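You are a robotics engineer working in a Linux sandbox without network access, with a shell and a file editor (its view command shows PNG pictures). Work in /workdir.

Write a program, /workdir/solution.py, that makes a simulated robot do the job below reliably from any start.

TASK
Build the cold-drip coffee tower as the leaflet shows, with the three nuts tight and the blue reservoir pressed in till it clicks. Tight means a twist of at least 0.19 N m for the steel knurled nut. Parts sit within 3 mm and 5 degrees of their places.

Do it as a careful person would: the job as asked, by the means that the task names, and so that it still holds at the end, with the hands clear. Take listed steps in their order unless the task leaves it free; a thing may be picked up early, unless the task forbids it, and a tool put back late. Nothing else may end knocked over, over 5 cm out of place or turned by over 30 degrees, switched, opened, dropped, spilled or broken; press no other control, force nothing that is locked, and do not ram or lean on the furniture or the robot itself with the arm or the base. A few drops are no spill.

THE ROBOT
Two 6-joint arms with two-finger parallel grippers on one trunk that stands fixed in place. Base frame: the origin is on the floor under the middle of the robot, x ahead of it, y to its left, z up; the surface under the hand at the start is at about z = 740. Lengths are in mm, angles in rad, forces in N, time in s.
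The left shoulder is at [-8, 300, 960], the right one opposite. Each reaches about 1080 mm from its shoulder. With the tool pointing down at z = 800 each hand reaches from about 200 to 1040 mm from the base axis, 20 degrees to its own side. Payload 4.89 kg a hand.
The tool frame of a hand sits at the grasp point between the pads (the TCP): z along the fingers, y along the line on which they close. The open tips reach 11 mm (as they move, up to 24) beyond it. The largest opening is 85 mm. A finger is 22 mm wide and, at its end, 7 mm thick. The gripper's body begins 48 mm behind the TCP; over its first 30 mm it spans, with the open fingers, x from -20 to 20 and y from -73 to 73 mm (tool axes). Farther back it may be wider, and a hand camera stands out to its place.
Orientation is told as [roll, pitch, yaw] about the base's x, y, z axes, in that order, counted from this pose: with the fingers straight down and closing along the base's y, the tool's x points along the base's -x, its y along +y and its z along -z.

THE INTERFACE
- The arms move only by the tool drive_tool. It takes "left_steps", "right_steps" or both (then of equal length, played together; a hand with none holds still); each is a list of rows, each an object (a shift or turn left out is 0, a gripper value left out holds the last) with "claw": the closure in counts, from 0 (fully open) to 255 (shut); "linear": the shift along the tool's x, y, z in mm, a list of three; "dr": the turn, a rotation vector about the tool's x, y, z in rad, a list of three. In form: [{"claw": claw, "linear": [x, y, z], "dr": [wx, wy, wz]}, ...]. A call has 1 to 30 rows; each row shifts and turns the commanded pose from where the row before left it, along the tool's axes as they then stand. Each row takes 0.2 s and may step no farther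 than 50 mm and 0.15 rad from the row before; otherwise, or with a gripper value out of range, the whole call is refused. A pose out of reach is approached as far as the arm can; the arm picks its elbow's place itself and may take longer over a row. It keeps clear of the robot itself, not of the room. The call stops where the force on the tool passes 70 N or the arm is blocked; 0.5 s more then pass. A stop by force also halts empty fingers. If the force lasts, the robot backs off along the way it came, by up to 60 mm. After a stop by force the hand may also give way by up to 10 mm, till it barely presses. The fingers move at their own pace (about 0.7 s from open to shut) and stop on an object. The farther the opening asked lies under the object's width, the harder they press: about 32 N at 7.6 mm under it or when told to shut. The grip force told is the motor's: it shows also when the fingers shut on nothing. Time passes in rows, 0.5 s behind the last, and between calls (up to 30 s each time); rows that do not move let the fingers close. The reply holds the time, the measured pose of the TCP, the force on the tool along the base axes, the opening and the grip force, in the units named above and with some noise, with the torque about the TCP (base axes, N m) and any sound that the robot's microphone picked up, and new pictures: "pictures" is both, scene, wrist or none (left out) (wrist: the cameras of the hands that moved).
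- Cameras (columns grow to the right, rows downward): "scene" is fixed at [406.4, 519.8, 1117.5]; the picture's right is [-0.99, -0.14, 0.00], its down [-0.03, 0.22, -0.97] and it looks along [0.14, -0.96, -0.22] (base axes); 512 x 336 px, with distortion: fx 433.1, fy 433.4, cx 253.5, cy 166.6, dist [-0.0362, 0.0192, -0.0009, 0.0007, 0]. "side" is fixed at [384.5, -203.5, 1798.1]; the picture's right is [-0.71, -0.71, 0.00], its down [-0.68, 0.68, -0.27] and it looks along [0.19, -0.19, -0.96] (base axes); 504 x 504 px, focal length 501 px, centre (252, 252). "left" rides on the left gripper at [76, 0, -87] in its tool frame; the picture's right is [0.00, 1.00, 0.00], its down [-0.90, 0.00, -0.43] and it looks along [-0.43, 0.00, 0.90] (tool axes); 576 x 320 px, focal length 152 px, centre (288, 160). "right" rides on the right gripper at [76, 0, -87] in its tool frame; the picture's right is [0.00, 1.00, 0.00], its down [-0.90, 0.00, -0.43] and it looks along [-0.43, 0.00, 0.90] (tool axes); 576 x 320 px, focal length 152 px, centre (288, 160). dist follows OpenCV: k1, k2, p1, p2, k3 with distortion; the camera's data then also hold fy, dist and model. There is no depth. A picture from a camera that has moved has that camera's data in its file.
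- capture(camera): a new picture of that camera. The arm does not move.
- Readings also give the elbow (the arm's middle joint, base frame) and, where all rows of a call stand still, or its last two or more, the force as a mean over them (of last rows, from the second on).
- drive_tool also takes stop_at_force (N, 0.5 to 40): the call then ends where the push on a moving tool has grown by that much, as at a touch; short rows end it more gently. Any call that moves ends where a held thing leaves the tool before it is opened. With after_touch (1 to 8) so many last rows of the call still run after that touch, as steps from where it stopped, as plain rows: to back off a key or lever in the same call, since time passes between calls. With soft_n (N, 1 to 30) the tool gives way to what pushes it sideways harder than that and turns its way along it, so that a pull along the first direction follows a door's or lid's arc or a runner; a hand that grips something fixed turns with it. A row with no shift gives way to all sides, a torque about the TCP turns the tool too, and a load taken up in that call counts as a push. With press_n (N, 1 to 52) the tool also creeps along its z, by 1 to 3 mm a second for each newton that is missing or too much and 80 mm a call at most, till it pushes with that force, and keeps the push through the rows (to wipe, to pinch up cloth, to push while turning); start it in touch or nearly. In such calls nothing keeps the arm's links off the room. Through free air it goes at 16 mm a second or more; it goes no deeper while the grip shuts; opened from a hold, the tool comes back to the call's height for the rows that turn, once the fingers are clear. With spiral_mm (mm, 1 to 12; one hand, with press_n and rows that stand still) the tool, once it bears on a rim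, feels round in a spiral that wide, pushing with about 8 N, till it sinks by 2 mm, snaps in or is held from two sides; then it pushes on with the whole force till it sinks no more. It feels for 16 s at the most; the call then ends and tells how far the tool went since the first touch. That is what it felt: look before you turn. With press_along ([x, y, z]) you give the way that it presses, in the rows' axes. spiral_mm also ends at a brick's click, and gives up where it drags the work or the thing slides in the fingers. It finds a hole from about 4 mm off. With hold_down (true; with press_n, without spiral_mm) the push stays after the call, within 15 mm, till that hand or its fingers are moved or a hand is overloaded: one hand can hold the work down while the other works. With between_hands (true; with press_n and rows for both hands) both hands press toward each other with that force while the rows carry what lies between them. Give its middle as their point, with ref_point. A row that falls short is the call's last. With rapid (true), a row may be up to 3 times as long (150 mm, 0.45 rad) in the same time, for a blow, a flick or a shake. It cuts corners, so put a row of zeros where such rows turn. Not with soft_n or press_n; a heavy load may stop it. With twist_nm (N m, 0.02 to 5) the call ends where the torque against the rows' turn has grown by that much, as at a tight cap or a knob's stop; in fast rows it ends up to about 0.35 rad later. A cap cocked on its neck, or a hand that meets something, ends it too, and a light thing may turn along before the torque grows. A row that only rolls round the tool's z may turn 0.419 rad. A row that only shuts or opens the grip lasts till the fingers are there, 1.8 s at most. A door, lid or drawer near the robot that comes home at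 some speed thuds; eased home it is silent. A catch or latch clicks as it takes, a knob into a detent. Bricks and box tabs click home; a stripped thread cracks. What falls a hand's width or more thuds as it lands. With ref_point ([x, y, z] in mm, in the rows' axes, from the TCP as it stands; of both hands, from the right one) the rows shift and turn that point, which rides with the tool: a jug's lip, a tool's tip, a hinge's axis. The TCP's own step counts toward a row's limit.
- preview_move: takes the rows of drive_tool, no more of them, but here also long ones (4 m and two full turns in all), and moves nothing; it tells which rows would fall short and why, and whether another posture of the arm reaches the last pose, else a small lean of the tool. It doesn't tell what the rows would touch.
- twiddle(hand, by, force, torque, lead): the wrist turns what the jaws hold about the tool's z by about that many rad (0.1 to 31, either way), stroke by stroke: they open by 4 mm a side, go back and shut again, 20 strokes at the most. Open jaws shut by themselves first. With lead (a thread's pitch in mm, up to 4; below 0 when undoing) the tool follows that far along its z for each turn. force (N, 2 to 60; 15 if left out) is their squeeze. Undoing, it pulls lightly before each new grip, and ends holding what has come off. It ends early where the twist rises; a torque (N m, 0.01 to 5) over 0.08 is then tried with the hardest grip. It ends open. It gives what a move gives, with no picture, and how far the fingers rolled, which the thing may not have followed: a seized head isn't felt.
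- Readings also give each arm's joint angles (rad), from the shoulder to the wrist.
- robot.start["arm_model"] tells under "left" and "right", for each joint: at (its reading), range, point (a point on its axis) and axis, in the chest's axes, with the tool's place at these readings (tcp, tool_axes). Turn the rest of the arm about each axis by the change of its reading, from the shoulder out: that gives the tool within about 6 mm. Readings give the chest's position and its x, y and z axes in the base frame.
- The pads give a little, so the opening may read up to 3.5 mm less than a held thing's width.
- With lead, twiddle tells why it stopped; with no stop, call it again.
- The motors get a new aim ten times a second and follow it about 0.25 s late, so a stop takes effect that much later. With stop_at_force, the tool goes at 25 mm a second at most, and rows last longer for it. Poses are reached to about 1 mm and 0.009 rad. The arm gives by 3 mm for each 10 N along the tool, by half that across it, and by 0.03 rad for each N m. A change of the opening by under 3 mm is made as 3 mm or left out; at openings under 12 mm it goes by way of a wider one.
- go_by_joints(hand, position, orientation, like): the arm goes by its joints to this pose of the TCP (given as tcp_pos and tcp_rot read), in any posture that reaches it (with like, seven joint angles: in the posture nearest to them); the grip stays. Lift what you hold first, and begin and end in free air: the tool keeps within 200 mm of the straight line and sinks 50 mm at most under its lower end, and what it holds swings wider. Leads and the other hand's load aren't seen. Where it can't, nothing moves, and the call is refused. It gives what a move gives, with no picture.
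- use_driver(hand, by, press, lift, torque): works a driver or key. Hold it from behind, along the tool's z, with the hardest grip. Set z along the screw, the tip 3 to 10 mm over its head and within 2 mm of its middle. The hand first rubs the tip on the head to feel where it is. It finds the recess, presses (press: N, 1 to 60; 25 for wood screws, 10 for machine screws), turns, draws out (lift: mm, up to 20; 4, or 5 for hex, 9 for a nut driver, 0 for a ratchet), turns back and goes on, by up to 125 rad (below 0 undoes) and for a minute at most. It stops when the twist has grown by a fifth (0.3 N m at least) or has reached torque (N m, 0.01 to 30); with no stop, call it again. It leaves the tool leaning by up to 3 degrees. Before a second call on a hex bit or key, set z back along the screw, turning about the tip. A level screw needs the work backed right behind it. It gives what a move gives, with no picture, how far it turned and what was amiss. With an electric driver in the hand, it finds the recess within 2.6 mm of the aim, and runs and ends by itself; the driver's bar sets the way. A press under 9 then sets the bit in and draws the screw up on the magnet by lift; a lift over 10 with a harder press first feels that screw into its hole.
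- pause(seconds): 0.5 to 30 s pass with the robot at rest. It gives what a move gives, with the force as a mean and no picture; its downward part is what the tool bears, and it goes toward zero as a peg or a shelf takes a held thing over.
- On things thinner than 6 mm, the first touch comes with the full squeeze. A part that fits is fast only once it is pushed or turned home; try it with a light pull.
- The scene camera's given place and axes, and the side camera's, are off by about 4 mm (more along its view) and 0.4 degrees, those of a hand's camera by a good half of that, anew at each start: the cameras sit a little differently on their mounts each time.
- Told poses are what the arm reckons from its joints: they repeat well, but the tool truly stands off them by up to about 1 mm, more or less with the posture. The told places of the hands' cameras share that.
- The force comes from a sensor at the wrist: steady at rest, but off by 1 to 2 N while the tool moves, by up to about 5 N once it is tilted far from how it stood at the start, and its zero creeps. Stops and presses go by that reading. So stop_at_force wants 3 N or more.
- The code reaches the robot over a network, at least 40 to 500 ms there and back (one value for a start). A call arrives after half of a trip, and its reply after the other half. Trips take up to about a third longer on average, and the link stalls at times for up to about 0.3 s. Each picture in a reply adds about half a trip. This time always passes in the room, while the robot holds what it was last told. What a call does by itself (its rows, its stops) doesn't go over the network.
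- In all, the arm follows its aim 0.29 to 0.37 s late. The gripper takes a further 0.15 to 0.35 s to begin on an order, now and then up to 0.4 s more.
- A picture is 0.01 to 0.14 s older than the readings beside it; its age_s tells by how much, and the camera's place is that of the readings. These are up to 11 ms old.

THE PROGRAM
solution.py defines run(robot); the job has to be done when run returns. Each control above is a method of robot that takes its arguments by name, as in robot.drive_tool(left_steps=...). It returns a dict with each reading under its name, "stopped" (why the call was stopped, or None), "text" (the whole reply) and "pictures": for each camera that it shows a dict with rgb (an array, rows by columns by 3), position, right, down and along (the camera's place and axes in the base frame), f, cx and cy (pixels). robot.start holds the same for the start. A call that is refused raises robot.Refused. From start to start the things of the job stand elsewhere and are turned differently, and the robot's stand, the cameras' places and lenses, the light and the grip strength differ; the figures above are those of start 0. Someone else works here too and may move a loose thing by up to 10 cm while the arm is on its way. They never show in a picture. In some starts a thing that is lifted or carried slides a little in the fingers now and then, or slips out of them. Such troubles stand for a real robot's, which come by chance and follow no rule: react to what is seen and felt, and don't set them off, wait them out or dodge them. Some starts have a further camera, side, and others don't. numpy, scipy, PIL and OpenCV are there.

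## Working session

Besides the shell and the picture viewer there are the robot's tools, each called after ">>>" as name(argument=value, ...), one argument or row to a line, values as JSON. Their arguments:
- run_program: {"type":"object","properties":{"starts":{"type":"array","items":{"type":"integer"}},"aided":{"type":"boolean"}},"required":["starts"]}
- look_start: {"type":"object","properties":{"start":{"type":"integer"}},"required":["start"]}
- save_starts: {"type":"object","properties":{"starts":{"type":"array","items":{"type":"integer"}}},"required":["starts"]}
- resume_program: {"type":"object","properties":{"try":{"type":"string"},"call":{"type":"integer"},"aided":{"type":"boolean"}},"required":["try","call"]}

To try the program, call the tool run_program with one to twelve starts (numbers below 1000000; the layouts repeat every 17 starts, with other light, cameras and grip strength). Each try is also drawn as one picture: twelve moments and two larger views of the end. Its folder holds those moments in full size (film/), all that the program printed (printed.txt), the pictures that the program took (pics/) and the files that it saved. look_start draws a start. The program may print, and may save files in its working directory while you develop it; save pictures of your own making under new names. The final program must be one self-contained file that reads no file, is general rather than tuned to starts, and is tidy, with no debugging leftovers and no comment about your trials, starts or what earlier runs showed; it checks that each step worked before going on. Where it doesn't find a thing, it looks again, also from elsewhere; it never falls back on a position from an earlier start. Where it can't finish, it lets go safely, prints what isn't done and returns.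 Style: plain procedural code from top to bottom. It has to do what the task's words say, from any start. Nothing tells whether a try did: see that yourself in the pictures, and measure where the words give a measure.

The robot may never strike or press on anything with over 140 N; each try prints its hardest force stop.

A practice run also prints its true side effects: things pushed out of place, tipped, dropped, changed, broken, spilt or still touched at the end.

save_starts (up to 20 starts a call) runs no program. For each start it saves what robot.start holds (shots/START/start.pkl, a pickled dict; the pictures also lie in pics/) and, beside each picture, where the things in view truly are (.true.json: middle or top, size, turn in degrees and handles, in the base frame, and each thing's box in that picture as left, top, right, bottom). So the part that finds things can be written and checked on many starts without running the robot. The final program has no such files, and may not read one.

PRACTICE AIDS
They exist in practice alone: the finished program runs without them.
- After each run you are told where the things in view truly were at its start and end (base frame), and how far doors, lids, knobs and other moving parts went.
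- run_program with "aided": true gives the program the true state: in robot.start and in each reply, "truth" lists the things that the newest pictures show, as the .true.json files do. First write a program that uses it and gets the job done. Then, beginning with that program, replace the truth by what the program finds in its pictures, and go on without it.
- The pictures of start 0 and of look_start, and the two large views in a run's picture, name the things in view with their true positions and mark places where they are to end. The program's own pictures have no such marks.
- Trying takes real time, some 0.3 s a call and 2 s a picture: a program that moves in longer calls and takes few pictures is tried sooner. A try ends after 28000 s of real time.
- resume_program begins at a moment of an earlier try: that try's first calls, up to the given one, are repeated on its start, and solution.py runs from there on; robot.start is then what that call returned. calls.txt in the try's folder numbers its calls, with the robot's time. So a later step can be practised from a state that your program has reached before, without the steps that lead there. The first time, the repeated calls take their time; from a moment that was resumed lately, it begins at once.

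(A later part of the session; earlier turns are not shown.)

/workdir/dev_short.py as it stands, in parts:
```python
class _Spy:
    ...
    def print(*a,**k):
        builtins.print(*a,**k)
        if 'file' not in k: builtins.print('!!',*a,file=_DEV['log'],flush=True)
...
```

```bash
cd /workdir && cat src/50_plan.py src/45_look.py
```

```text
# ---------------------------------------------------------------- choosing grips

HANDLES = {"carafe": [0], "sleeve": [0], "cylinder": [1], "filter": [2, 0], "spreader": [1], "nut": [1], "dripper": [2],
           "reservoir": [1], "cover": [2, 1]}
LEANS = [sign * lean for lean in (0, 15, 30, 38, 46, 56, 70, 90, 110, 130, 150, 180) for sign in (1, -1)][1:-1]
WIDER_TO_TAKE, WIDER_IF_TIGHT, WIDER_TO_LET_GO = 13.0, 8.0, 6.0
LEAST_ROOM, AMPLE_ROOM = 5.0, 10.0


def pinch_faces(kind):
    """Where the pads can pinch a kind of thing: the width, the points that they may touch, the tool's yaws, spots to aim at."""
    if kind == "plate":
        x, z = np.meshgrid(np.arange(30, 56.5, 1.0), np.arange(0, 12.5, 1.0))
        face = np.c_[x.ravel(), 0 * x.ravel(), z.ravel()]
        return [(28.0, face, (0, 180), [[x, 0, z] for x in (44, 50) for z in (8, 10, 12, 14)])]
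    return [(2 * radius, np.outer(np.arange(low, high + 0.1, 0.5), UP), (0,),
             np.outer(np.linspace(high - 3.5, low + 5, int(np.ceil((high - low - 8.5) / 13)) + 1), UP))
            for radius, low, high in (STEPS[kind][index] for index in HANDLES[kind])]


def pad_places(kind, width, axes, spots):
    """Where the tool may stand for a pinch, each with what that costs: the pads' middles on a spot, or only their corners."""
    tip = finger_tip(width)
    for spot in spots:
        awkward = 0.1 * abs(spot[2] - 66) if kind == "sleeve" else 0.015 * spot[2]
        for side, depth in [(0, 5.5), (0, 9), (0, 15)] + {"carafe": [(-6, 15), (6, 15)], "filter": [(0, 3.5)]}.get(kind, []):
            yield spot - axes @ [side, 0, tip - depth], 0.12 * abs(depth - 15) + 0.1 * abs(side) + awkward
    if kind in STEPS and 0.4 < abs(axes[0, 2]) < 0.99:
        corners, across = np.array([[11, 0, tip], [-11, 0, tip]]) @ axes.T, np.sign(axes[0, 2]) * np.eye(3)[0]
        end = 2 if axes[2, 2] < 0 else STEPS[kind][-1][2] - 2
        yield end * UP - corners[np.argmax(corners[:, 2] * axes[2, 2])], 2.5
        for spot in spots if width < 30 else ():
            yield spot + (width / 2 - 2) * across - corners[np.argmax(corners @ across)], 2.0 + 0.015 * spot[2]


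@lru_cache(maxsize=None)
def grips_for(kind):
    """The ways to hold a kind of thing, as tool poses in its own frame, the best first."""
    grips = []
    for number, (width, face, yaws, spots) in enumerate(pinch_faces(kind)):
        tip, balls = finger_tip(width), hand_balls(round(width + 4))
        for yaw, lean in product(yaws, LEANS):
            tools = []
            for place, cost in pad_places(kind, width, tool_axes(yaw, lean), np.array(spots)):
                tool = frame(place, tool_axes(yaw, lean))
                local = carry(np.linalg.inv(tool), face)
                touched = face[(np.abs(local[:, 0]) < 10) & (local[:, 2] < tip - 1) & (local[:, 2] > tip - 36)]
                room = min((distance_to(solid, carry(tool, balls[:, :3])) - balls[:, 3]).min() for solid in SOLIDS[kind])
                new = all(apart(tool, other)[0] > 1.5 for other in tools)
                if new and len(touched) and np.ptp(touched[:, 2]) >= 4 and room > 1.2:
                    tools.append(tool)
                    end_on = np.exp(-((lean + 38) / 18) ** 2)  # the camera looks along the thing and cannot see it slide
                    scant = max(20 - np.linalg.norm(np.ptp(touched, axis=0)), 0)
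                    cost += 0.025 * abs(lean) + 0.15 * scant + 2 * number + 2.5 * end_on
                    grips.append({"tool": tool, "width": width, "lean": lean, "cost": cost})
    return sorted(grips, key=lambda grip: grip["cost"])


def same_poses(kind, pose):
    """The poses in which a thing looks the same as in this one."""
    poses = [spun(pose, angle) for angle in range(0, 360, 15 if kind in STEPS else 120)]
    if kind == "sleeve" and pose[2, 2] < 0.9:
        poses += [upended(kind, pose) for pose in poses]
    return np.array(poses)


def room_for(tools, opening, world):
    balls = hand_balls(round(min(opening, 85)))
    return np.minimum(clearance(tools, balls, world[0], AMPLE_ROOM - 3.5) + 3.5, clearance(tools, balls, world[1], AMPLE_ROOM))


def way_out(tool, back, rise):
    """Poses from the tool's pose on: first back along the fingers, then straight up."""
    drawn_back = shifted(tool, -back * tool[:3, 2])
    return [tool] + line(tool, drawn_back, 8)[:int(back)] + line(drawn_back, shifted(drawn_back, rise * UP), 10)


def best_hold(kind, pose, grip, wider, world, least_rise=0.0, skews=(0,)):
    """The best pose of the tool for this grip on a thing, with a clear way to it from above; None if there is none.

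    With a skew (degrees) the fingers come at a slant to a lying thing, and swing it round as they shut."""
    poses, width = same_poses(kind, pose), grip["width"]
    pads = (poses @ grip["tool"] @ [0, 0, finger_tip(width) - 6, 1])[:, :3]
    poses = np.array([spun(frame(pad), skew) @ shifted(same, -pad) for skew in skews for same, pad in zip(poses, pads)])
    tools = poses @ grip["tool"]
    joints = joints_for(tools)
    strain = 0.25 * np.abs(joints[:, 5]) + 0.6 * np.abs(joints[:, 4] - 1.5) + 4 * np.maximum(np.abs(joints[:, 5]) - 2.6, 0) \
        + 0.1 * np.abs(np.repeat(skews, len(pads)))
    tips = tools @ np.array([[x, y * (width + wider + 14) / 2, finger_tip(width), 1] for x in (-11, 11) for y in (-1, 1)]).T
    likely, rooms = (tools[:, 2, 2] < 0.3) & (tips[:, 2].min(1) > TABLE) & ~np.isnan(strain), np.full(len(tools), -99.0)
    rooms[likely] = room_for(tools[likely], width + wider, world)
    opening, best = min(width + wider, 85), None
    for index in np.argsort(np.nan_to_num(strain, nan=99) - rooms)[:5]:
        if rooms[index] < LEAST_ROOM or (best and best["worth"] >= rooms[index] - strain[index]):
            break
        tool = tools[index]
        rise = max(rise_to_safety(tool, loaded_balls(width, kind, np.linalg.inv(grip["tool"]))), least_rise)
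        for back in (0, 30):
            way = way_out(tool, back, rise)
            if clearance(way, hand_balls(round(opening)), solids_at(kind, pose)).min() > 1.0:
                room = min(room_for(way, opening, world).min(), room_for(way_out(tool, 0, rise), width, world).min())
                if room >= LEAST_ROOM and (not best or room - strain[index] > best["worth"]):
                    best = {"pose": poses[index], "turned": np.linalg.inv(pose) @ poses[index], "opening": opening,
                            "back": back, "rise": rise, "room": room, "worth": room - strain[index]}
                break
    return best


def plan_move(grips, take, put):
    """The best of these grips that works at both ends of a move. Each end gives the hold for a grip, or None."""
    best = None
    for grip in grips:
        if best and grip["cost"] > best["grip"]["cost"] + 0.5 * (2 * AMPLE_ROOM - best["take"]["room"] - best["put"]["room"]):
            break
        end = put(grip)
        start = end and (not best or end["worth"] + AMPLE_ROOM - grip["cost"] > best["worth"]) and take(grip)
        if start and (not best or start["worth"] + end["worth"] - grip["cost"] > best["worth"]):
            best = {"grip": grip, "take": start, "put": end, "worth": start["worth"] + end["worth"] - grip["cost"]}
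    return best


def holds_at(kind, pose, wider, world, least_rise=0.0, skews=(0,)):
    """A function that gives the best hold of each grip on a thing at this pose, and remembers it."""
    known, tilt = {}, np.degrees(np.arccos(np.clip(pose[2, 2], -1, 1)))

    def hold(grip):
        if id(grip) not in known:
            hopeless = kind != "sleeve" and abs(abs(grip["lean"]) - tilt) > 100
            known[id(grip)] = None if hopeless else best_hold(kind, pose, grip, wider, world, least_rise, skews)
        return known[id(grip)]
    return hold


# ---------------------------------------------------------------- looking

# Where the tool goes to see the whole bench: its place from the tower's foot, its yaw and its lean.
SURVEY = [(150, -185, 180, 0, -6), (70, -185, 160, 0, 0), (-20, -185, 160, 0, 0), (-110, -185, 160, 0, 0),
          (-180, -200, 150, 0, -22), (-180, -20, 150, 0, -22), (-140, 60, 160, 0, 0), (-20, 0, 290, 0, 0), (120, -20, 290, 0, 0)]
BENCH_SPOTS = [(-240, -320), (-40, -320), (160, -320), (-240, -130), (160, -130), (-200, 70), (160, 50), (-40, -140)]


def tower_pose(job):
    return job["things"][0]["pose"]


def snap(job):
    return job["robot"].capture(camera="right")["pictures"]["right"]


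def view_of(job, picture, opening):
    view = make_view(picture, job["mount"], opening)
    tell_materials(view, job["mat"], job.get("home"))
    return view


def look(job):
    job["view"] = view_of(job, snap(job), gap(job))
    return job["view"]


def find_tower(job):
    """Finds the base from high above, and gives the pictures taken for it."""
    pictures = []
    move(job, nudged(job, max(1080 - here(job)[2, 3], 0) * UP))
    for y in (-330, -180):
        for x in (480, 620, 760):
            move(job, frame([x, y, 1080], tool_axes(0, 0)), rest=2)
            pictures.append(snap(job))
        job["mount"] = find_mount(pictures)
        job["mat"] = mat_colour([make_view(picture, job["mount"], 85) for picture in pictures], (450, -560), (780, -250))
        floor = floor_grid((380, -480), (920, y + 330), CELL)
        found = search([view_of(job, picture, 85) for picture in pictures], ["tower"], floor, np.ones(floor.shape[:2]), [])
        if found and (found[0]["score"] > 0.75 or y > -330):
            job.update(things=[dict(found[0], placed=True)], home=found[0]["pose"][:3, 3])
            return pictures
    raise Trouble("the base with its rods is not in sight")


def survey_pictures(job):
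    """Pictures of the whole bench, each taken from as low as there is room for."""
    pictures = []
    set_opening(job, 85)
    for x, y, z, yaw, lean in SURVEY:
        for higher in (0, 60, 140):
            goal = frame(job["home"] + [x, y, z + higher], tool_axes(yaw, lean))
            if clearance(goal, hand_balls(85), solids_of(job))[0] > 12:
                travel(job, goal, rest=2)
                pictures.append(snap(job))
                break
    return pictures


def find_leaflet(views, home):
    """The pose of the leaflet's foot: the line on the bench where its bright paper begins."""
    x, y = np.meshgrid(np.arange(-35.0, 36), np.arange(-180, 181, 6))
    lines = []
    for foot in (spun(frame(home + [LEAFLET_FOOT, -170, 0]), yaw) for yaw in np.arange(-4, 4.1, 0.5)):
        points, rise = carry(foot, np.stack([x, y, 0 * x], -1)), 0
        for view in views:
            pixels = project(view, points)
            slope = np.gradient(np.log(sample(view["rgb"], pixels).mean(-1) + 20), axis=1)
            rise = rise + (np.clip(slope, -0.05, 0.05) * sample(view["open"], pixels, cv2.INTER_NEAREST)).sum(0)
        lines.append((rise.max(), foot @ frame([x[0, np.argmax(rise)], 0, 0])))
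    return max(lines, key=lambda found: found[0])[1]


def search_area(job, views, low, high, doubted):
    """Seeks the doubted things, and those that are missing, between two corners on the table."""
    forget(job, doubted)
    floor = floor_grid(low, high, CELL)
    allowed = on_bench(job["home"], floor)
    job["things"] += search(views, missing(job), floor, allowed, job["things"], doubted)
    note("search", describe(job), missing(job))  # dev


def search_bench(job, views):
    foot = job["home"][:2]
    search_area(job, views, foot + [BENCH_FRONT, WALL], foot + [LEAFLET_FOOT + 20, 220], loose_things(job))


def survey(job):
    search_bench(job, [view_of(job, picture, 85) for picture in survey_pictures(job)])


def first_survey(job):
    """Learns the camera's mount and sharpness, the light and the exact places of tower and leaflet, and finds the parts."""
    pictures = find_tower(job)
    pictures += survey_pictures(job)
    job["mount"] = find_mount(pictures)
    foot = job["home"][:2]
    job["mat"] = mat_colour([make_view(picture, job["mount"], 85) for picture in pictures], foot + [-300, -370], foot + [240, 85])
    views = [view_of(job, picture, 85) for picture in pictures]
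    job["things"][0]["pose"], job["sharpness"] = fit(views, "tower", tower_pose(job), SLIDING, (), (5, 3, 2, 2))
    job["leaflet"] = find_leaflet(views, job["home"])
    note("sharpness", round(job["sharpness"], 2), np.round(job["leaflet"][0, 3] - foot[0]))  # dev
    search_bench(job, views)


def viewpoints(job, target, count):
    """Poses of the tool that show a point from close by and from different sides."""
    poses, rays, screens = [], [], solids_for(built(job))
    balls = carried_balls(job)
    for axes in (tool_axes(yaw, lean) for yaw in range(-150, 151, 30) for lean in (-20, 15, 40)):
        eye_height = rise_to_safety(frame(-axes @ CAMERA[:3, 3], axes), balls, safe_height(job)) + 2
        for across, down in ((0, -0.25), (-0.7, -0.2), (0.7, -0.2), (0, -0.6)):
            ray = unit(axes @ CAMERA[:3, :3] @ [across, down, 1])
            for farther in (0, 70) if ray[2] < -0.4 else ():
                distance = max((target[2] - eye_height) / ray[2], 120) + farther
                poses.append(frame(target - distance * ray - axes @ CAMERA[:3, 3], axes))
                rays.append(distance * ray)
    poses, rays = np.array(poses), np.array(rays)
    hidden = np.min([first_hit(solid, target, target - rays, 8) for solid in screens], 0) < 1
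    worth = np.where(clearance(poses, balls, solids_of(job), 14) > 12.5, 1.0, 0) * np.where(hidden, 50, 130) \
        / np.linalg.norm(rays, axis=1)
    joints, last, chosen, novelty = np.nan_to_num(joints_for(poses)), joints_for(here(job))[0], [], np.ones(len(poses))
    for _ in range(count):
        index = np.argmax(worth * novelty / (1 + 0.12 * np.abs(joints - np.nan_to_num(last)).max(1)))
        if worth[index] > 0:
            chosen.append(poses[index])
        novelty, last = np.minimum(novelty, np.linalg.norm(unit(rays) - unit(rays[index]), axis=1)), joints[index]
    return chosen


def look_around(job, target, count):
    """Views of a point from several sides."""
    if not job["held"]:
        set_opening(job, 85)
    views = []
    for pose in viewpoints(job, target, count):
        travel(job, pose, rest=2)
        views.append(look(job))
    return views


def search_near(job, spot, count=4):
    """Takes a close look round a spot, and seeks anew all that was thought to be there."""
    spot = np.array([spot[0], spot[1], TABLE + 25])
    views = look_around(job, spot, count)
    doubted = [thing for thing in loose_parts(job) if np.linalg.norm((middle_of(thing["kind"], thing["pose"]) - spot)[:2]) < 70]
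    known = len(job["things"]) - len(doubted)
    search_area(job, views, spot[:2] - 140, spot[:2] + 140, doubted)
    for thing in job["things"][known:]:
        thing["inspected"] = np.linalg.norm((middle_of(thing["kind"], thing["pose"]) - spot)[:2]) < 70


def find_missing(job, kinds):
    """Looks over the bench, and then into each part of it, till no thing of these kinds is missing."""
    if set(kinds) & set(missing(job)):
        survey(job)
    for spot in BENCH_SPOTS:
        if set(kinds) & set(missing(job)):
            search_near(job, job["home"][:2] + spot, 3)


def past_load(job, view):
    """The view without the part that the held thing takes up."""
    if not job["held"]:
        return view
    pose = view["pose"] @ np.linalg.inv(job["mount"]) @ job["held"]["in_tool"]
    return dict(view, open=view["open"] * (1 - covered_by(view, job["held"]["kind"], pose)))


def fit_tower(job, views, shift, angle, reaches, moved=frame()):
    """The motion that lays all that is built on the pictures, and how well it does."""
    base, *parts = [dict(thing, pose=moved @ thing["pose"]) for thing in built(job)]
    stack = [thing for thing in parts if thing["kind"] in ("plate", "sleeve")]
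    freedom, screens = np.diag([shift, shift, 0.7, 0.003, 0.003, angle]), solids_for(others(parts, stack) + loose_things(job))
    pose, score = fit([past_load(job, view) for view in views], "tower", base["pose"], freedom, screens, reaches, company=stack)
    note(f"  tower {score:.2f}", np.round(pose[:3, 3] - base["pose"][:3, 3], 1), np.round(turn_vector(pose[:3, :3] @ base["pose"][:3, :3].T), 3))  # dev
    return pose @ np.linalg.inv(tower_pose(job)), score


def shift_tower(job, motion):
    """Lets all that is built follow a motion, as far as that runs along the table."""
    old = tower_pose(job)
    middle = carry(motion @ old, 100 * UP)
    new = frame([*middle[:2], TABLE], turn(turn_vector(motion[:3, :3]) * UP) @ old[:3, :3])
    for thing in built(job):
        thing["pose"] = new @ np.linalg.inv(old) @ thing["pose"]


def locate_tower(job, views, reach):
    """The motion that takes the tower to where the views show it, at most this far off, and how well they do."""
    motion, score = fit_tower(job, views, 4.0, 0.05, (6, 4, 2, 2))
    if score < 0.7 * job["sharpness"]:
        floor = floor_grid(tower_pose(job)[:2, 3] - reach, tower_pose(job)[:2, 3] + reach, CELL)
        for found in search([past_load(job, view) for view in views], ["tower"], floor, on_bench(job["home"], floor), []):
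            pose = min(same_poses("tower", found["pose"]), key=lambda pose: apart(pose, tower_pose(job))[1])
            other = fit_tower(job, views, 4.0, 0.05, (6, 4, 2, 2), pose @ np.linalg.inv(tower_pose(job)))
            motion, score = max((motion, score), other, key=lambda result: result[1])
    return motion, score


def measure_tower(job):
    """Looks at the tower from three sides to learn exactly how it stands, since its base can slide."""
    views = look_around(job, carry(tower_pose(job), 130 * UP), 3)
    motion, score = locate_tower(job, views, 130)
    if score < 0.45 * job["sharpness"]:
        job["tower_in_doubt"] = True
        raise Trouble("the tower cannot be made out")
    shift_tower(job, motion)
    return views
```

```bash
cd /workdir && cat src/00_head.py src/05_parts.py src/40_world.py
```

```text
"""Builds the cold-drip coffee tower with the right arm, guided by its wrist camera and force sensor.

The parts are found by laying their known shapes on the pictures. Each is gripped so that the hand has room both on the
bench and at the tower, looked at in the fingers, felt into its seat, and looked at once more after it has been let go.
Poses are 4 x 4 matrices in the base frame; lengths are in mm. All that is known during a run is kept in the dict `job`.
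"""
from functools import lru_cache
from itertools import product

import cv2
import numpy as np
from scipy.ndimage import gaussian_filter, map_coordinates
from scipy.optimize import least_squares
from scipy.sparse.csgraph import dijkstra
from scipy.spatial import ConvexHull
from scipy.spatial.transform import Rotation

UP = np.array([0.0, 0.0, 1.0])
TABLE = 740.0
POINTING_DOWN = np.diag([-1.0, 1.0, -1.0])


class Trouble(Exception):
    """A step did not work out."""


# ---------------------------------------------------------------- frames

def frame(position=(0, 0, 0), axes=None):
    result = np.eye(4)
    result[:3, 3] = position
    if axes is not None:
        result[:3, :3] = axes
    return result


def turn(vector):
    return Rotation.from_rotvec(vector).as_matrix()


def turn_vector(axes):
    return Rotation.from_matrix(axes).as_rotvec()


def unit(vector):
    return vector / np.maximum(np.linalg.norm(vector, axis=-1, keepdims=True), 1e-9)


def carry(pose, points):
    """Takes points from a pose's own frame to the outer frame."""
    return np.asarray(points, float) @ pose[:3, :3].T + pose[:3, 3]


def shifted(pose, shift):
    return frame(pose[:3, 3] + shift, pose[:3, :3])


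def spun(pose, degrees):
    """The pose turned about its own z."""
    return pose @ frame(axes=turn(np.radians(degrees) * UP))


def tool_axes(yaw, lean):
    """Fingers down and turned by yaw; a positive lean (degrees) lowers the camera's side."""
    return turn(np.radians(yaw) * UP) @ turn([0, -np.radians(lean), 0]) @ POINTING_DOWN


def between(start, end, share):
    return frame(start[:3, 3] + share * (end[:3, 3] - start[:3, 3]),
                 start[:3, :3] @ turn(share * turn_vector(start[:3, :3].T @ end[:3, :3])))


def apart(one, other):
    """Distance in mm and angle in rad between two poses."""
    return np.linalg.norm(one[:3, 3] - other[:3, 3]), np.linalg.norm(turn_vector(one[:3, :3].T @ other[:3, :3]))


def line(start, end, step=12.0, angle=0.08):
    """Poses along the straight way from start to end, without the start."""
    distance, rotation = apart(start, end)
    count = int(np.ceil(max(distance / step, rotation / angle, 1e-6)))
    return [between(start, end, (k + 1) / count) for k in range(count)]


# ---------------------------------------------------------------- the kit

# Turned parts, the right way up: their steps (radius, from, to) and the mouths of their bores (radius, height).
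STEPS = {
    "carafe": [(28, 0, 72)],
    "sleeve": [(8, 0, 84)],
    "cylinder": [(11.5, 0, 16), (25, 16, 62)],
    "filter": [(20.3, 0, 6), (2.7, 6, 25), (5.8, 25, 35)],
    "spreader": [(20, 0, 6.5), (26, 6.5, 18)],
    "nut": [(7.5, 0, 9), (12.3, 9, 19)],
    "dripper": [(2.3, 0, 11), (10.5, 11, 24), (17, 24, 41.5)],
    "reservoir": [(8, 0, 12), (28, 12, 78)],
    "cover": [(22, 0, 6.5), (29, 6.5, 12), (8.8, 12, 27.5)]}
MOUTHS = {"sleeve": [(5.0, 0), (5.0, 84)], "spreader": [(20.7, 18)], "nut": [(3.8, 0), (3.8, 19)], "dripper": [(8.6, 41.5)],
          "reservoir": [(25, 78)]}
SQUAT = ("nut", "spreader")
CYLINDER_BORE = 22.0
SPIGOTS = {"cylinder": 16, "dripper": 24, "reservoir": 12}
ROD_CIRCLE, ROD_TOP, BASE_TOP = 56.0, 226.5, 20.2
ARMS = [spun(frame(), angle) @ frame([ROD_CIRCLE, 0, 0]) for angle in (0, 120, 240)]
BAR_HOLES = [frame([x, 0, 0]) for x in (-85, 0, 85)]
RACK_PEGS = [frame([x, y, 0]) for x in (-47, 0, 47) for y in (-27.5, 27.5)]
KIT = ["bar", "rack", "carafe", "cylinder", "filter", "spreader", "dripper", "reservoir", "cover"] \
    + 6 * ["sleeve"] + 2 * ["plate"] + 3 * ["nut"]


def block(pose, half_sizes):
    return {"round": False, "pose": pose, "half": np.array(half_sizes, float)}


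def drum(pose, radius, low, high, bore=-np.inf):
    return {"round": True, "pose": pose @ frame([0, 0, (low + high) / 2]), "bore": bore,
            "half": np.array([radius, radius, (high - low) / 2])}


SOLIDS = {kind: [drum(frame(), *step) for step in steps] for kind, steps in STEPS.items()}
SOLIDS["plate"] = [drum(frame(), 31.3, 0, 12)] + [drum(arm, 13.4, 0, 12) for arm in ARMS] \
    + [block(arm @ frame([-16, 0, 6]), (16, 13.4, 6)) for arm in ARMS]
SOLIDS["tower"] = [drum(frame(), 74.9, 0, BASE_TOP)] + [drum(arm, 4, BASE_TOP, ROD_TOP) for arm in ARMS]
SOLIDS["bar"] = [block(frame([0, 0, 13]), (112.5, 24, 13))]
SOLIDS["rack"] = [block(frame([0, 0, 6]), (62.3, 42.3, 6))]
HOLES = {kind: [(frame([0, 0, height]), radius) for radius, height in MOUTHS.get(kind, [])] for kind in SOLIDS}
HOLES["plate"] = [(shifted(place, height * UP), radius) for height in (0, 12)
                  for place, radius in [(frame(), 12.7)] + [(arm, 4.7) for arm in ARMS]]
HOLES["tower"] = [(frame(BASE_TOP * UP), 29.3)]
HOLES["bar"] = [(shifted(hole, 26 * UP), radius) for hole, radius in zip(BAR_HOLES, (12.5, 8.8, 12.5))]


def solids_at(kind, pose):
    return [dict(solid, pose=pose @ solid["pose"]) for solid in SOLIDS[kind]]


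def distance_to(solid, points):
    """How far points are from a solid; below zero inside it."""
    local = np.abs((points - solid["pose"][:3, 3]) @ solid["pose"][:3, :3])
    if solid["round"]:
        radial = np.hypot(local[..., 0], local[..., 1])
        over = np.stack([np.maximum(radial - solid["half"][1], solid["bore"] - radial), local[..., 2] - solid["half"][2]], -1)
    else:
        over = local - solid["half"]
    return np.linalg.norm(np.maximum(over, 0), axis=-1) + np.minimum(over.max(-1), 0)


def first_hit(solid, eye, points, grown=0.0):
    """At which share of the way from the eye to each point the solid begins; infinite where it is missed."""
    axes, half = solid["pose"][:3, :3], solid["half"] + grown
    start, way = (eye - solid["pose"][:3, 3]) @ axes, (points - eye) @ axes + 1e-9
    near, far = (-np.sign(way) * half - start) / way, (np.sign(way) * half - start) / way
    if solid["round"]:
        square = (way[..., :2] ** 2).sum(-1)
        middle = -(way[..., :2] @ start[:2]) / square
        spread = middle ** 2 - (start[:2] @ start[:2] - half[0] ** 2) / square
        spread = np.where(spread > 0, np.sqrt(np.abs(spread)), -1.0)
        near[..., :2], far[..., :2] = (middle - spread)[..., None], (middle + spread)[..., None]
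    near, far = near.max(-1), far.min(-1)
    return np.where((near < far) & (far > 0), near, np.inf)


def ring(radius, spacing=3.0):
    """Unit vectors round a circle of this radius."""
    angles = np.linspace(0, 2 * np.pi, int(np.clip(2 * np.pi * radius / spacing, 12, 72)), endpoint=False)
    return np.c_[np.cos(angles), np.sin(angles), 0 * angles]


def creases(kind):
    """Points on the sharp edges of a kind of thing, each with the edge's direction and the way out of the thing."""
    rows = []
    for solid in SOLIDS[kind]:
        length, width, height = solid["half"]
        if solid["round"]:
            out = ring(length)
            rim = out * length
        else:
            sides = [([x, sign * width, 0], [0, sign, 0]) for sign in (-1, 1) for x in np.arange(2 - length, length, 4)] \
                + [([sign * length, y, 0], [sign, 0, 0]) for sign in (-1, 1) for y in np.arange(2 - width, width, 4)]
            rim, out = np.array(sides, float).transpose(1, 0, 2)
        for sign in (-1, 1):
            beside = carry(solid["pose"], rim + 0.5 * out + sign * (height - 0.5) * UP)
            bare = np.min([distance_to(other, beside) for other in SOLIDS[kind]], 0) > 0.1
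            ways = out @ solid["pose"][:3, :3].T
            rows.append(np.stack([carry(solid["pose"], rim + sign * height * UP), np.cross(UP, ways), ways], 1)[bare])
    for place, radius in HOLES[kind]:
        out = ring(radius, 2.0)
        rows.append(np.stack([place[:3, 3] + radius * out, np.cross(UP, out), -out], 1))
    return np.concatenate(rows)


CREASES = {kind: creases(kind) for kind in SOLIDS}


def outline(kind, pose, eye):
    """The edge points of a thing that face the eye, with their directions and ways out."""
    rows, local_eye = [CREASES[kind]], carry(np.linalg.inv(pose), eye)
    for solid in SOLIDS[kind]:
        radius, _, height = solid["half"]
        toward = (local_eye - solid["pose"][:3, 3]) * [1, 1, 0]
        share = radius / max(np.linalg.norm(toward), 1e-6)
        if solid["round"] and share < 0.9 and kind != "plate":
            levels = np.linspace(1.5 - height, height - 1.5, int(min(2 * height / 3 + 1, 36)))[:, None]
            for sign in (-1, 1):
                out = share * unit(toward) + sign * np.sqrt(1 - share ** 2) * np.cross(UP, unit(toward))
                points = solid["pose"][:3, 3] + radius * out + levels * UP
                rows.append(np.stack([points, 0 * points + UP, 0 * points + out], 1))
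    rows = np.concatenate(rows)
    seen = np.min([first_hit(solid, local_eye, rows[:, 0], -0.25) for solid in SOLIDS[kind]], 0) >= 1
    for place, radius in HOLES[kind] if kind == "plate" else ():
        rim = rows[:, 0] - place[:3, 3]
        far_face = rim + (local_eye - rows[:, 0]) * 12 / max(abs(local_eye[2] - place[2, 3]), 12)
        seen |= (np.linalg.norm(rim, axis=1) < radius + 0.1) & (np.linalg.norm(far_face[:, :2], axis=1) < radius - 0.5)
    rows = rows[seen] @ pose[:3, :3].T
    return rows[:, 0] + pose[:3, 3], rows[:, 1], rows[:, 2]




# ---------------------------------------------------------------- what stands where

SAFE_HEIGHT = TABLE + 112
ROBOT_BODY = [block(frame([0, 0, 400]), (180, 600, 400)), block(frame([0, 0, 950]), (190, 250, 200))]


def built(job):
    """The base and what has been fitted to it, in that order."""
    return [thing for thing in job["things"] if thing.get("placed")]


def loose_things(job):
    return [thing for thing in others(job["things"], [job["held"]]) if not thing.get("placed")]


def loose_parts(job):
    return [thing for thing in loose_things(job) if thing["kind"] not in FURNITURE]


def missing(job):
    kinds = list(KIT)
    for thing in job["things"][1:]:
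        kinds.remove(thing["kind"])
    return kinds


def others(things, without):
    return [thing for thing in things if not any(thing is other for other in without)]


def forget(job, things):
    job["things"] = others(job["things"], things)


def bench_top(foot):
    return block(frame(foot + [150, 0, -400]), (510, 900, 400))


def room_solids(job):
    """The walls, the leaflet, the next kit with its leaflet and its tall axle, and the robot's body."""
    foot = job["home"]
    leaflets = [job.get("leaflet", frame(foot + [LEAFLET_FOOT - 12, -170, 0])), frame(foot + [LEAFLET_FOOT - 6, 400, 0])]
    return ROBOT_BODY + [block(frame(foot + [0, WALL - 100, 260]), (2000, 100, 1000)),
                         block(frame(foot + [500, 0, 260]), (100, 2000, 1000)), drum(frame(foot + [212, 159, 0]), 16, 0, 155)] \
        + [block(leaflet @ frame(axes=turn([0, 0.465, 0])) @ frame([22, 0, 155]), (22, 220, 160)) for leaflet in leaflets] \
        + [block(frame(foot + [NEIGHBOUR[0] + 260, NEIGHBOUR[1] + 300 + back, 0]), (260, 300, height))
           for back, height in ((0, 45), (60, 100), (140, 170))]


def surroundings(job, without=(), tight=False):
    """The solids round some things: those that may be passed closely, and those that are given more room."""
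    firm, loose = [bench_top(job["home"])], room_solids(job)
    for thing in others(job["things"], without):
        if thing.get("placed") and thing["kind"] == "cylinder":
            firm.append(drum(thing["pose"], *STEPS["cylinder"][1], bore=CYLINDER_BORE))
        else:
            (firm if tight or thing.get("placed") or thing["kind"] in ("plate", "bar") else loose).extend(solids_for([thing]))
    return firm, loose


def safe_height(job):
    """Above this height only the tower is met; while its place is in doubt, the hand keeps above it too."""
    if not job["tower_in_doubt"]:
        return SAFE_HEIGHT
    return max(carry(thing["pose"], CREASES[thing["kind"]][:, 0])[:, 2].max() for thing in built(job)) + 35


def solids_of(job):
    """What is kept clear of on the way: the room, the tower, and all the space that loose things may fill."""
    return room_solids(job) + [bench_top(job["home"] + (safe_height(job) - 14 - TABLE) * UP)] + solids_for(built(job))


def screens_of(job, thing):
    """What may hide a thing from the camera; the filter shows through the cylinder."""
    return solids_for(other for other in others(job["things"], [thing])
                      if (thing["kind"], other["kind"]) != ("filter", "cylinder") or not other.get("placed"))


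def skin_points(kind):
    if kind not in STEPS:
        return CREASES[kind][::2, 0]
    return np.concatenate([radius * ring(radius, 9) + z * UP for radius, low, high in STEPS[kind]
                           for z in np.linspace(low, high, int((high - low) / 12) + 2)])


def loaded_balls(opening, kind, *poses_in_tool):
    """Balls that cover the hand and what it holds."""
    points = np.concatenate([carry(pose, skin_points(kind)) for pose in poses_in_tool])
    return np.concatenate([hand_balls(round(opening)), np.c_[points, np.ones(len(points))]])


def unseen_sag(job):
    """How far the held thing may have slid down without that showing, as a see-through one can."""
    return 25 if job["held"] and MADE_OF[job["held"]["kind"]] in ("glass", "blue") else 0


def carried_balls(job, sag=0):
    """Balls that cover the hand and its load, also if that hangs lower by this much."""
    held, opening = job["held"], min(gap(job), 85)
    if not held:
        return hand_balls(round(opening))
    return loaded_balls(opening, held["kind"], *(shifted(held["in_tool"], -drop * here(job)[2, :3]) for drop in {0, sag}))


def rise_to_safety(tool, balls, height=SAFE_HEIGHT):
    """How far the tool has to rise till all of it is above the loose things."""
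    return max(height - (carry(tool, balls[:, :3])[:, 2] - balls[:, 3]).min(), 0)
```

```bash
cd /workdir && cat tinh.py clean.py tsim.py mk dev_main.py dev_hooks.py; ls runs; cp final_023.py solution.py
```

```text
from rp import *
import glob,re
L._DEV['log']=sys.stdout
def inhand(run,ns=None):
  for f in sorted(glob.glob(f'runs/{run}/p*.pkl')):
    n=int(f[-7:-4]);d=pickle.load(open(f,'rb'))
    if d['held'] is None or (ns and n not in ns): continue
    d=load(run,n);j=d['job'];T=d['tool']
    from scipy.spatial.transform import Rotation as R
    j['reply']=dict(right_tcp_pos=T[:3,3],right_tcp_rot=R.from_matrix(T[:3,:3]@L.POINTING_DOWN).as_euler('xyz'),right_finger_gap=d['gap'])
    print(n,j['held']['kind'][:3],end='');L.see_in_hand(j,[d['view']],1.0)
if __name__=='__main__':
  for a in sys.argv[1:]:
    r,*n=a.split(':');inhand(r,[int(x) for x in n[0].split(',')] if n else None)
from rp import *
import json,ps
def pic(run,call,M={}):
    if run not in M: M[run]=ps.picmap(run)
    f=M[run][call];p=json.load(open(f[:-3]+'json'));p['rgb']=cv2.imread(f)[...,::-1].copy();return p
def setreply(j,T,gap):
    j['reply']={'right_tcp_pos':T[:3,3],'right_tcp_rot':L.Rotation.from_matrix(T[:3,:3]@L.POINTING_DOWN).as_euler('xyz'),'right_finger_gap':gap,'time':0};j['aim']=T
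def cview(j,run,call,gap):
    v=L.view_of(j,pic(run,call),gap);T=v['pose']@np.linalg.inv(j['mount']);setreply(j,T,gap);return v
def cjob(run):
    import os
    f=f'/workdir/runs/{run}/job.pkl'
    if os.path.exists(f): return pickle.load(open(f,'rb'))
    calls=[c for c in ps.picmap(run) if c<=27];P=[pic(run,c) for c in calls];n=len(P)-9
    j=dict(things=[],held=None,heard='',tower_in_doubt=False,failed=[],robot=None)
    j['mount']=L.find_mount(P[:n]);j['mat']=L.mat_colour([L.make_view(p,j['mount'],85) for p in P[:n]],(450,-560),(780,-250))
    floor=L.floor_grid((380,-480),(920,0),L.CELL);found=L.search([L.view_of(j,p,85) for p in P[:n]],['tower'],floor,np.ones(floor.shape[:2]),[])
    j.update(things=[dict(found[0],placed=True)],home=found[0]['pose'][:3,3])
    a,b=L.find_tower,L.survey_pictures;L.find_tower=lambda job:P[:n];L.survey_pictures=lambda job:P[n:]
    L.first_survey(j);L.find_tower,L.survey_pictures=a,b
    for t in j['things']: t.pop('all',None)
    pickle.dump(j,open(f,'wb'));return j
from viz import *
import time
from lib import *
def layout(s):
    F=pickle.load(open(f'data/found{s}.pkl','rb'));th=[dict(kind=k,pose=p,score=1) for k,p in F];th[0]['placed']=True
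    return {'things':th,'home':th[0]['pose'][:3,3].copy(),'held':None,'tower_in_doubt':False,'failed':[],'leaflet':pickle.load(open('data/leaf.pkl','rb'))[s]}
def place(job,step,x):
    forget(job,[x]);x.update(placed=True,pose=shifted(seat_of(job,step),(214-step['height'])*UP*(step['kind']=='nut')));job['things'].append(x)
def solve(job,step,most=5):
    txt=''
    for _ in range(most):
        try: x,p,final=choose_move(job,step)
        except Trouble as e: return False,txt+' NONE'
        if p is None:
            try: a,b=plan_push(job,x)
            except Trouble: return False,txt+' NONE'
            w=unit(b[:3,3]-a[:3,3]);txt+=f" PUSH{np.degrees(np.arctan2(w[1],w[0])):.0f}/{np.degrees(np.arccos(-a[2,2])):.0f}"
            ends=carry(x['pose'],np.outer([0,STEPS[x['kind']][-1][2]],UP)) if x['kind'] in STEPS else None
            if x['kind']=='sleeve':
                ends=ends[np.argsort(ends@w)];ax=unit(ends[1]-ends[0]);near=ends[0]+45*w;d=near-ends[1];t=d@ax+np.sqrt(max(84**2-(d@d-(d@ax)**2),0))
                x['pose']=frame(near,axes_along(ends[1]+t*ax-near))
            else: x['pose']=shifted(x['pose'],40*w)
            continue
        txt+=f" {x['kind'][:3]}{'' if final else f'>P{p["put"]["pose"][0,3]-job["home"][0]-BENCH_FRONT:.0f}'+('L' if p['put']['pose'][2,2]<.9 else '')} {p['grip']['lean']}:{p['take']['room']:.0f}/{p['put']['room']:.0f}"+('t' if p['take']['opening']-p['grip']['width']<9 else '')
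        if final: place(job,step,x);return True,txt
        x['pose']=p['put']['pose']
    return False,txt+' LOOP'
if __name__=='__main__':
  for s in map(int,sys.argv[1:]):
    job=layout(s);out='';t0=time.time()
    for step in LEAFLET:
        t=time.time();ok,txt=solve(job,step)
        if not ok or '>' in txt or 't' in txt.split(':')[-1] or time.time()-t>15 or int(txt.split(':')[-1].split('/')[0])<7: out+=' |'+txt+f' ({time.time()-t:.0f}s)'*(time.time()-t>15)+('' if ok else ' '+step['kind'].upper())
        if not ok: place(job,step,next(x for x in loose_parts(job) if x['kind']==step['kind']))
    print(s,f'{time.time()-t0:.0f}s',out,flush=True)
#!/bin/bash
# usage: ./mk [dev_main.py] -> solution.py (with dev lines); ./mk final -> clean
cd /workdir; cat src/*.py dev_hooks.py > lib.py
if [ "$1" = final ]; then cat src/*.py | grep -v '  # dev$' > solution.py
elif [ -n "$1" ]; then cat lib.py "$1" > solution.py; else cp lib.py solution.py; fi
python3 -m py_compile solution.py


class _Spy:
    def __init__(s,r): s.r=r;s.start=r.start;s.Refused=r.Refused;s.calls=0;s.truth={}
    def __getattr__(s,n):
        f=getattr(s.r,n)
        def g(**k):
            s.calls+=1;o=f(**k)
            if 'truth' in o: s.truth=o['truth']
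            return o
        return g
def _state(job):
    return _pk.loads(_pk.dumps({k:([{a:b for a,b in t.items() if a!='all'} for t in v] if k=='things' else v) for k,v in job.items() if k not in('robot','reply','held','view')}))
_run,_snap,_do=run,snap,do_step
_PICS=[]
def snap(job):
    p=_snap(job);h=job['held']
    _pk.dump(dict(pic=p,tool=here(job),gap=gap(job),state=_state(job),held=[t is h for t in job['things']].index(True) if h else None,truth=job['robot'].truth,call=job['robot'].calls),open(f"p{_DEV['n']:03d}.pkl",'wb'));_DEV['n']+=1
    if len(job['things'])>1: note(f"  pic {_DEV['n']-1}")
    return p
def do_step(job,step):
    i=[s is step for s in LEAFLET].index(True)
    _pk.dump(_state(job),open(f'state{i}.pkl','wb'));note(f"== step {i} call {job['robot'].calls}")
    _do(job,step)
def run(robot):
    try: _run2(robot)
    except BaseException as e:
        import traceback;note('CRASH',traceback.format_exc()[-900:]);print('CRASH',repr(e)[:150])
def _run2(robot):
    np.set_printoptions(precision=3,suppress=True,linewidth=200)
    _DEV['log']=open('log.txt','w');spy=_Spy(robot)
    cfg=eval(open('/workdir/resume.txt').read() or 'None') if _os.path.exists('/workdir/resume.txt') else None
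    import builtins
    global print
    def print(*a,**k):
        builtins.print(*a,**k)
        if 'file' not in k: builtins.print('!!',*a,file=_DEV['log'],flush=True)
    if not cfg: return _run(spy)
    folder,first,last,calls=cfg;spy.calls=calls
    job=_pk.load(open(f'/workdir/runs/{folder}/state{first}.pkl','rb'));job.update(robot=spy,reply=robot.start,held=None);job.setdefault("aim",here(job));job.setdefault("heard","");job.setdefault("tower_in_doubt",False)
    for step in LEAFLET[first:last+1]: do_step(job,step)


import pickle as _pk, os as _os
_DEV={'log':None,'n':0}
def note(*a):
    if _DEV['log']: print(*a,file=_DEV['log'],flush=True)
def describe(job):
    return ' '.join(f"{t['kind'][:3]}{t['score']:.2f}"+(f"t{np.degrees(np.arccos(min(t['pose'][2,2],1))):.0f}" if t['pose'][2,2]<.999 else '') for t in job['things'] if not t.get('placed'))
def extra(job):
    return ' | '.join(l for l in job['reply']['text'].split('\n') if not any(w in l for w in ('tcp','left_','elbow','chest','joint','_force','time')))
def true_offset(job,thing):
    T=[t for t in getattr(job['robot'],'truth',[]) if thing['kind'] in t['name'].replace('reservoir cover','cover')]
    if not T: return ''
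    t=min(T,key=lambda t:np.linalg.norm(np.r_[t['centre'][:2],t['foot_top_z'][0]]-thing['pose'][:3,3]))
    return f"TRUE {np.round(np.r_[t['centre'][:2],t['foot_top_z'][0]]-thing['pose'][:3,3],1)} t{t['tilt']}"
def dev_trouble(job):
    import sys,traceback
    if isinstance(sys.exc_info()[1],ValueError): note('VALUEERROR',traceback.format_exc()[-900:])
    _DEV['troubles']=_DEV.get('troubles',0)+1
    if _DEV['troubles']>_DEV.get('most',14) or job['reply']['time']>_DEV.get('until',3300): raise SystemExit('dev abort')
def dev_drop(job,hold):
    if _DEV.get('drop'): _DEV['drop'](job,hold)
def axes_along(axis):
    """The least turn that takes z to this axis."""
    cross = np.cross(UP, unit(axis))
    if np.linalg.norm(cross) < 1e-6:
        return np.eye(3) if axis[2] > 0 else np.diag([1.0, -1.0, -1.0])
    return turn(unit(cross) * np.arctan2(np.linalg.norm(cross), unit(axis)[2]))


002_start3
003_start0
004_start0
005_start0
005_start1
006_start10
006_start11
006_start12
006_start13
006_start2
006_start3
006_start4
006_start5
006_start6
006_start7
006_start8
006_start9
007_start14
007_start15
007_start16
008_start0
009_start0
016_start12
016_start15
016_start7
016_start9
017_start0
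017_start1
017_start10
017_start11
017_start13
017_start14
017_start2
017_start3
017_start4
017_start5
017_start6
017_start8
018_start11
018_start13
018_start15
018_start16
018_start2
018_start26
018_start29
018_start3
018_start4
018_start6
018_start7
018_start8
019_start17
019_start18
019_start2
019_start22
019_start27
019_start28
019_start31
019_start36
019_start41
019_start42
019_start7
019_start8
020_start39
020_start48
020_start51
020_start53
020_start55
020_start58
020_start60
020_start62
020_start64
020_start67
021_start39
021_start56
021_start68
021_start69
021_start70
021_start71
021_start73
021_start75
021_start77
021_start81
022_start82
022_start83
022_start84
022_start85
022_start86
022_start87
022_start88
022_start89
022_start90
022_start91
023_start110
023_start111
023_start112
023_start113
023_start114
023_start115
023_start116
023_start117
023_start118
023_start119
024_start110
```

```bash
cd /workdir && grep -n "MADE_OF\b" src/30_see.py src/35_find.py | head -5; grep -n -A3 "^MADE_OF" src/*.py; python3 - <<'E'
import glob,re
for f in sorted(glob.glob('runs/02[0-4]_*/log.txt')+glob.glob('runs/019_*/log.txt')):
    kind=None;pic=None
    for l in open(f):
        m=re.match(r'(\w+) (final|park)',l)
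        if m: kind=m[1]
        m=re.match(r'  pic (\d+)',l)
        if m: pic=m[1]
        if 'in hand' in l and '->' in l and '#1 ' not in l: print(f.split('/')[1],pic,kind,l.strip()[8:])
E
```

```text
src/35_find.py:18:MADE_OF = {"tower": "walnut", "bar": "oak", "rack": "oak", "reservoir": "blue", "spreader": "black", "dripper": "brass",
src/35_find.py:59:    view["shows"] = {name: odds[name] / total for name in set(MADE_OF.values())}
src/35_find.py:210:        eye, shows = view["pose"][:3, 3], view["shows"][MADE_OF[kind]]
src/35_find.py:216:    return max(inside.sum() / (len(inside) + 10) - outside.mean(), 0 if MADE_OF[kind] in PALE else -1)
src/35_find.py:258:        if MADE_OF[kind] not in PALE or not standing:
src/35_find.py:18:MADE_OF = {"tower": "walnut", "bar": "oak", "rack": "oak", "reservoir": "blue", "spreader": "black", "dripper": "brass",
src/35_find.py-19-           "sleeve": "copper", "plate": "walnut", "cover": "walnut", "carafe": "glass", "cylinder": "glass",
src/35_find.py-20-           "filter": "white", "nut": "steel"}
src/35_find.py-21-FURNITURE = ("tower", "bar", "rack")
019_start18 77 sleeve 0.80 [-0. -0. -0.] -> #2 +0.00 [ 0.8  0.2 -2.3] a0.01
019_start18 95 reservoir 0.84 [0.1 0.7 0.2] -> #39 +0.05 [ 0.1 -0.9  1.2] a0.05
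019_start18 139 reservoir 0.89 [ 0.3 -0.   0. ] -> #38 +0.00 [-0.3  0.   0.6] a0.02
019_start2 189 reservoir 0.36 [0.2 0.  0. ] -> #4 +0.13 [ 0.1 -3.  -9.4] a0.00
019_start27 136 reservoir 0.88 [ 0.  0. -0.] -> #38 +0.00 [-0.4 -0.   0.6] a0.02
019_start28 94 reservoir 0.80 [ 0.3 -0.1  0.3] -> #11 +0.20 [ -0.6  -3.1 -27.6] a0.01
019_start28 145 reservoir 0.96 [-0.   0.2  0. ] -> #17 +0.42 [  0.2 -13.6   0.3] a0.01
019_start7 21 carafe 0.42 [ 0.  -0.   0.1] -> #2 +0.02 [ 0.   0.  -2.3] a0.00
019_start7 87 sleeve 0.60 [ 0.  -0.1  0.1] -> #5 +0.16 [ -0.2   0.3 -10.3] a0.00
019_start8 58 cylinder 0.20 [-0. -0. -0.] -> #4 +0.06 [ 0.4  0.  -7. ] a0.00
019_start8 75 sleeve 0.74 [ 0.5 -0.4 -0.1] -> #3 +0.00 [ 0.9 -1.  -4.5] a0.02
020_start53 138 dripper 0.66 [ 0.1  0.1 -0.2] -> #37 +0.19 [ 0.5  0.5 -2.1] a0.06
020_start53 148 reservoir 1.09 [ 0.3 -0.  -0.1] -> #16 +0.46 [-13.    0.    0.4] a0.01
020_start55 132 reservoir 0.85 [ 0.9 -0.4  0.3] -> #39 +0.04 [ 1.3 -1.   1.3] a0.04
020_start58 47 cylinder 0.20 [-0.  -0.1 -0. ] -> #6 +0.05 [  0.2   0.  -15.7] a0.01
020_start58 69 sleeve 0.90 [-0.7  0.3 -0. ] -> #2 +0.01 [ 0.4 -0.2 -2.3] a0.01
020_start58 81 sleeve 0.77 [ 0.  -0.  -0.3] -> #3 +0.00 [ 1.  -1.  -4.4] a0.02
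020_start60 49 plate 0.49 [-0.1  0.   0. ] -> #17 +0.13 [-0.7 -1.2 -3.4] a0.08
020_start60 88 sleeve 0.50 [-0.1  0.1 -0. ] -> #6 +0.25 [  0.4  -0.2 -14.1] a0.01
020_start60 94 sleeve 0.68 [ 0.1 -0.  -0.1] -> #4 +0.08 [ 0.6 -0.4 -9. ] a0.01
020_start62 94 reservoir 0.80 [ 0.3 -0.1 -0.1] -> #17 +0.00 [-1.6  0.5 -0. ] a0.05
020_start62 136 reservoir 0.84 [0.5 0.  0.2] -> #38 +0.16 [-0.4  0.   0.6] a0.02
020_start64 15 carafe 0.59 [-0.1  0.1 -0.1] -> #2 +0.01 [-0.2  0.6 -0.4] a0.00
020_start67 81 sleeve 0.67 [-0.2 -0.  -0.3] -> #4 +0.18 [ 0.   0.2 -9.3] a0.00
020_start67 109 nut 0.50 [-0.  -0.1 -0.1] -> #17 +0.03 [-0.4 -1.6 -0.5] a0.08
020_start67 119 dripper 0.51 [-0.   0.   0.1] -> #3 +0.20 [ 0.2  0.  -3.7] a0.00
021_start39 89 spreader 0.47 [-0.2 -0.  -0.1] -> #4 +0.11 [ 0.1  0.1 -7.2] a0.00
021_start39 90 spreader 0.69 [0.  0.1 0. ] -> #2 +0.05 [-1.6 -0.  -0.5] a0.00
021_start39 119 plate 0.68 [-0.   0.  -0.1] -> #8 +0.01 [ 0.   0.1 -0.9] a0.03
021_start39 211 reservoir 0.58 [-0.7 -0.   0.1] -> #34 +0.12 [-51.    0.    1.6] a0.03
021_start56 74 plate 0.81 [-0.  -0.  -0.2] -> #8 +0.01 [-0.   0.  -0.5] a0.01
021_start56 169 reservoir 0.87 [0.1 0.1 0. ] -> #58 +0.11 [-0. -0. -1.] a0.06
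021_start56 176 reservoir 0.76 [ 0.4  0.  -0. ] -> #30 +0.42 [-37.7   0.4  -0.3] a0.01
021_start56 196 reservoir 0.98 [-0.   0.1 -0.3] -> #21 +0.39 [-9.1 -9.4  0.9] a0.01
021_start56 200 reservoir 0.40 [-0.   0.   0.1] -> #4 +0.08 [-0.1  0.  -9. ] a0.00
021_start56 201 reservoir 0.62 [-0.   0.1 -0. ] -> #18 +0.03 [-4.  -1.4 -0. ] a0.08
021_start68 89 sleeve 0.75 [-0.3  0.4 -0.4] -> #2 +0.04 [ 0.6 -0.4 -2.2] a0.00
021_start69 75 sleeve 0.98 [ 0.   0.1 -0.4] -> #2 +0.01 [-0.1  0.  -0.9] a0.00
021_start69 136 reservoir 0.88 [ 0.4 -0.   0.1] -> #61 +0.12 [-0.6  0.   0.9] a0.04
021_start70 27 sleeve 0.82 [ 0.2 -0.   0. ] -> #2 +0.03 [-0.1  0.5 -1. ] a0.00
021_start70 157 dripper 0.73 [-0.   0.  -0.1] -> #44 +0.01 [ 0.1 -0.1  1.1] a0.04
021_start70 164 dripper 0.60 [0. 0. 0.] -> #37 +0.32 [-0.8 -0.  -1.9] a0.04
021_start70 174 reservoir 0.73 [-0.  0.  0.] -> #30 +0.35 [-37.7   0.4  -0.7] a0.01
021_start71 76 sleeve 0.85 [-0.1 -0.   0. ] -> #2 +0.09 [ 1.   0.3 -3. ] a0.02
021_start71 94 reservoir 0.91 [0.  0.  0.1] -> #32 +0.10 [ 28.6  23.  -14.3] a0.01
021_start71 95 reservoir 0.57 [0.6 0.  0.2] -> #10 +0.33 [  0.8  -0.1 -26.9] a0.01
021_start73 12 carafe 0.32 [ 0.3 -0.   0.1] -> #15 +0.03 [  0.4   0.1 -38.8] a0.01
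021_start73 22 sleeve 1.02 [ 0.3  0.1 -0.3] -> #2 +0.01 [ 1.5  0.4 -0.8] a0.02
021_start73 89 sleeve 0.86 [ 0. -0. -0.] -> #4 +0.09 [-0.5 -0.  -6.4] a0.01
021_start73 149 reservoir 0.86 [-0.2 -0.2  0.2] -> #59 +0.04 [ 0.5  0.1 -1. ] a0.06
021_start73 150 reservoir 0.57 [-0.1 -0.  -0.3] -> #3 +0.27 [ 0.3 -0.  -2.3] a0.01
021_start73 157 reservoir 0.80 [ 0.1 -0.   0. ] -> #30 +0.51 [-38.1   0.4  -0.5] a0.01
021_start73 177 reservoir 1.04 [-0.1 -0.  -0.4] -> #22 +0.22 [ -9.9 -10.    0.2] a0.00
021_start75 72 spreader 0.47 [-0.1 -0.1 -0.2] -> #3 +0.21 [ 0.2  0.1 -4.5] a0.00
021_start75 81 sleeve 0.76 [ 0.  -0.1 -0.1] -> #4 +0.14 [ 0.2 -0.2 -8.1] a0.00
021_start77 81 sleeve 0.72 [-0.1  0.   0. ] -> #2 +0.02 [ 0.4 -0.2 -2.5] a0.01
021_start81 31 carafe 0.45 [-0.1  0.   0. ] -> #3 +0.00 [ 0.3 -0.  -3.2] a0.00
021_start81 123 plate 0.76 [ 0.1 -0.1 -0. ] -> #6 +0.01 [ 0.4  0.2 -3. ] a0.07
022_start82 53 cylinder 0.59 [ 0. -0. -0.] -> #23 +0.00 [2.8 0.  0.1] a0.09
022_start83 57 sleeve 0.77 [-0.   0.  -0.1] -> #2 +0.03 [ 0.7 -0.  -0.6] a0.01
022_start83 67 plate 0.57 [-0.1 -0.2 -0.2] -> #8 +0.00 [-0.1 -0.  -0.7] a0.01
022_start83 72 cylinder 0.25 [-0.  0.  0.] -> #3 +0.16 [ 0.4 -0.1 -5.6] a0.00
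022_start83 115 plate 0.38 [0.1 0.1 0.1] -> #17 +0.13 [-0.7 -1.2 -4.5] a0.12
022_start84 113 nut 0.46 [ 0.  -0.1 -0.1] -> #19 +0.07 [-0.4 -1.5 -0.7] a0.08
022_start86 16 carafe 0.51 [ 0.  -0.  -0.1] -> #27 +0.02 [1.6 0.  0. ] a0.07
022_start86 17 carafe 0.26 [0. 0. 0.] -> #2 +0.07 [-0.7 -0.4 -2.5] a0.01
022_start86 39 sleeve 0.58 [ 0.4  0.  -0.6] -> #3 +0.00 [-0.8 -0.5 -2.8] a0.01
022_start86 64 plate 0.41 [0.  0.  0.1] -> #17 +0.12 [-0.6 -1.  -3.7] a0.07
022_start87 14 carafe 0.37 [ 0.1 -0.1  0.3] -> #6 +0.14 [  0.4  -0.1 -13.2] a0.01
022_start89 91 sleeve 0.74 [-0.  -0.  -0.1] -> #2 +0.01 [ 0.8 -0.5 -1.7] a0.01
022_start90 130 reservoir 0.54 [-0.2  0.   0.1] -> #30 +0.02 [-0.5  0.1  1.1] a0.04
022_start91 155 dripper 0.58 [-0.2  0.  -0. ] -> #21 +0.05 [ 1.1  0.  -2.9] a0.07
022_start91 165 reservoir 0.60 [-0.2  0.  -0.1] -> #30 +0.00 [0.5 0.  1.1] a0.04
```

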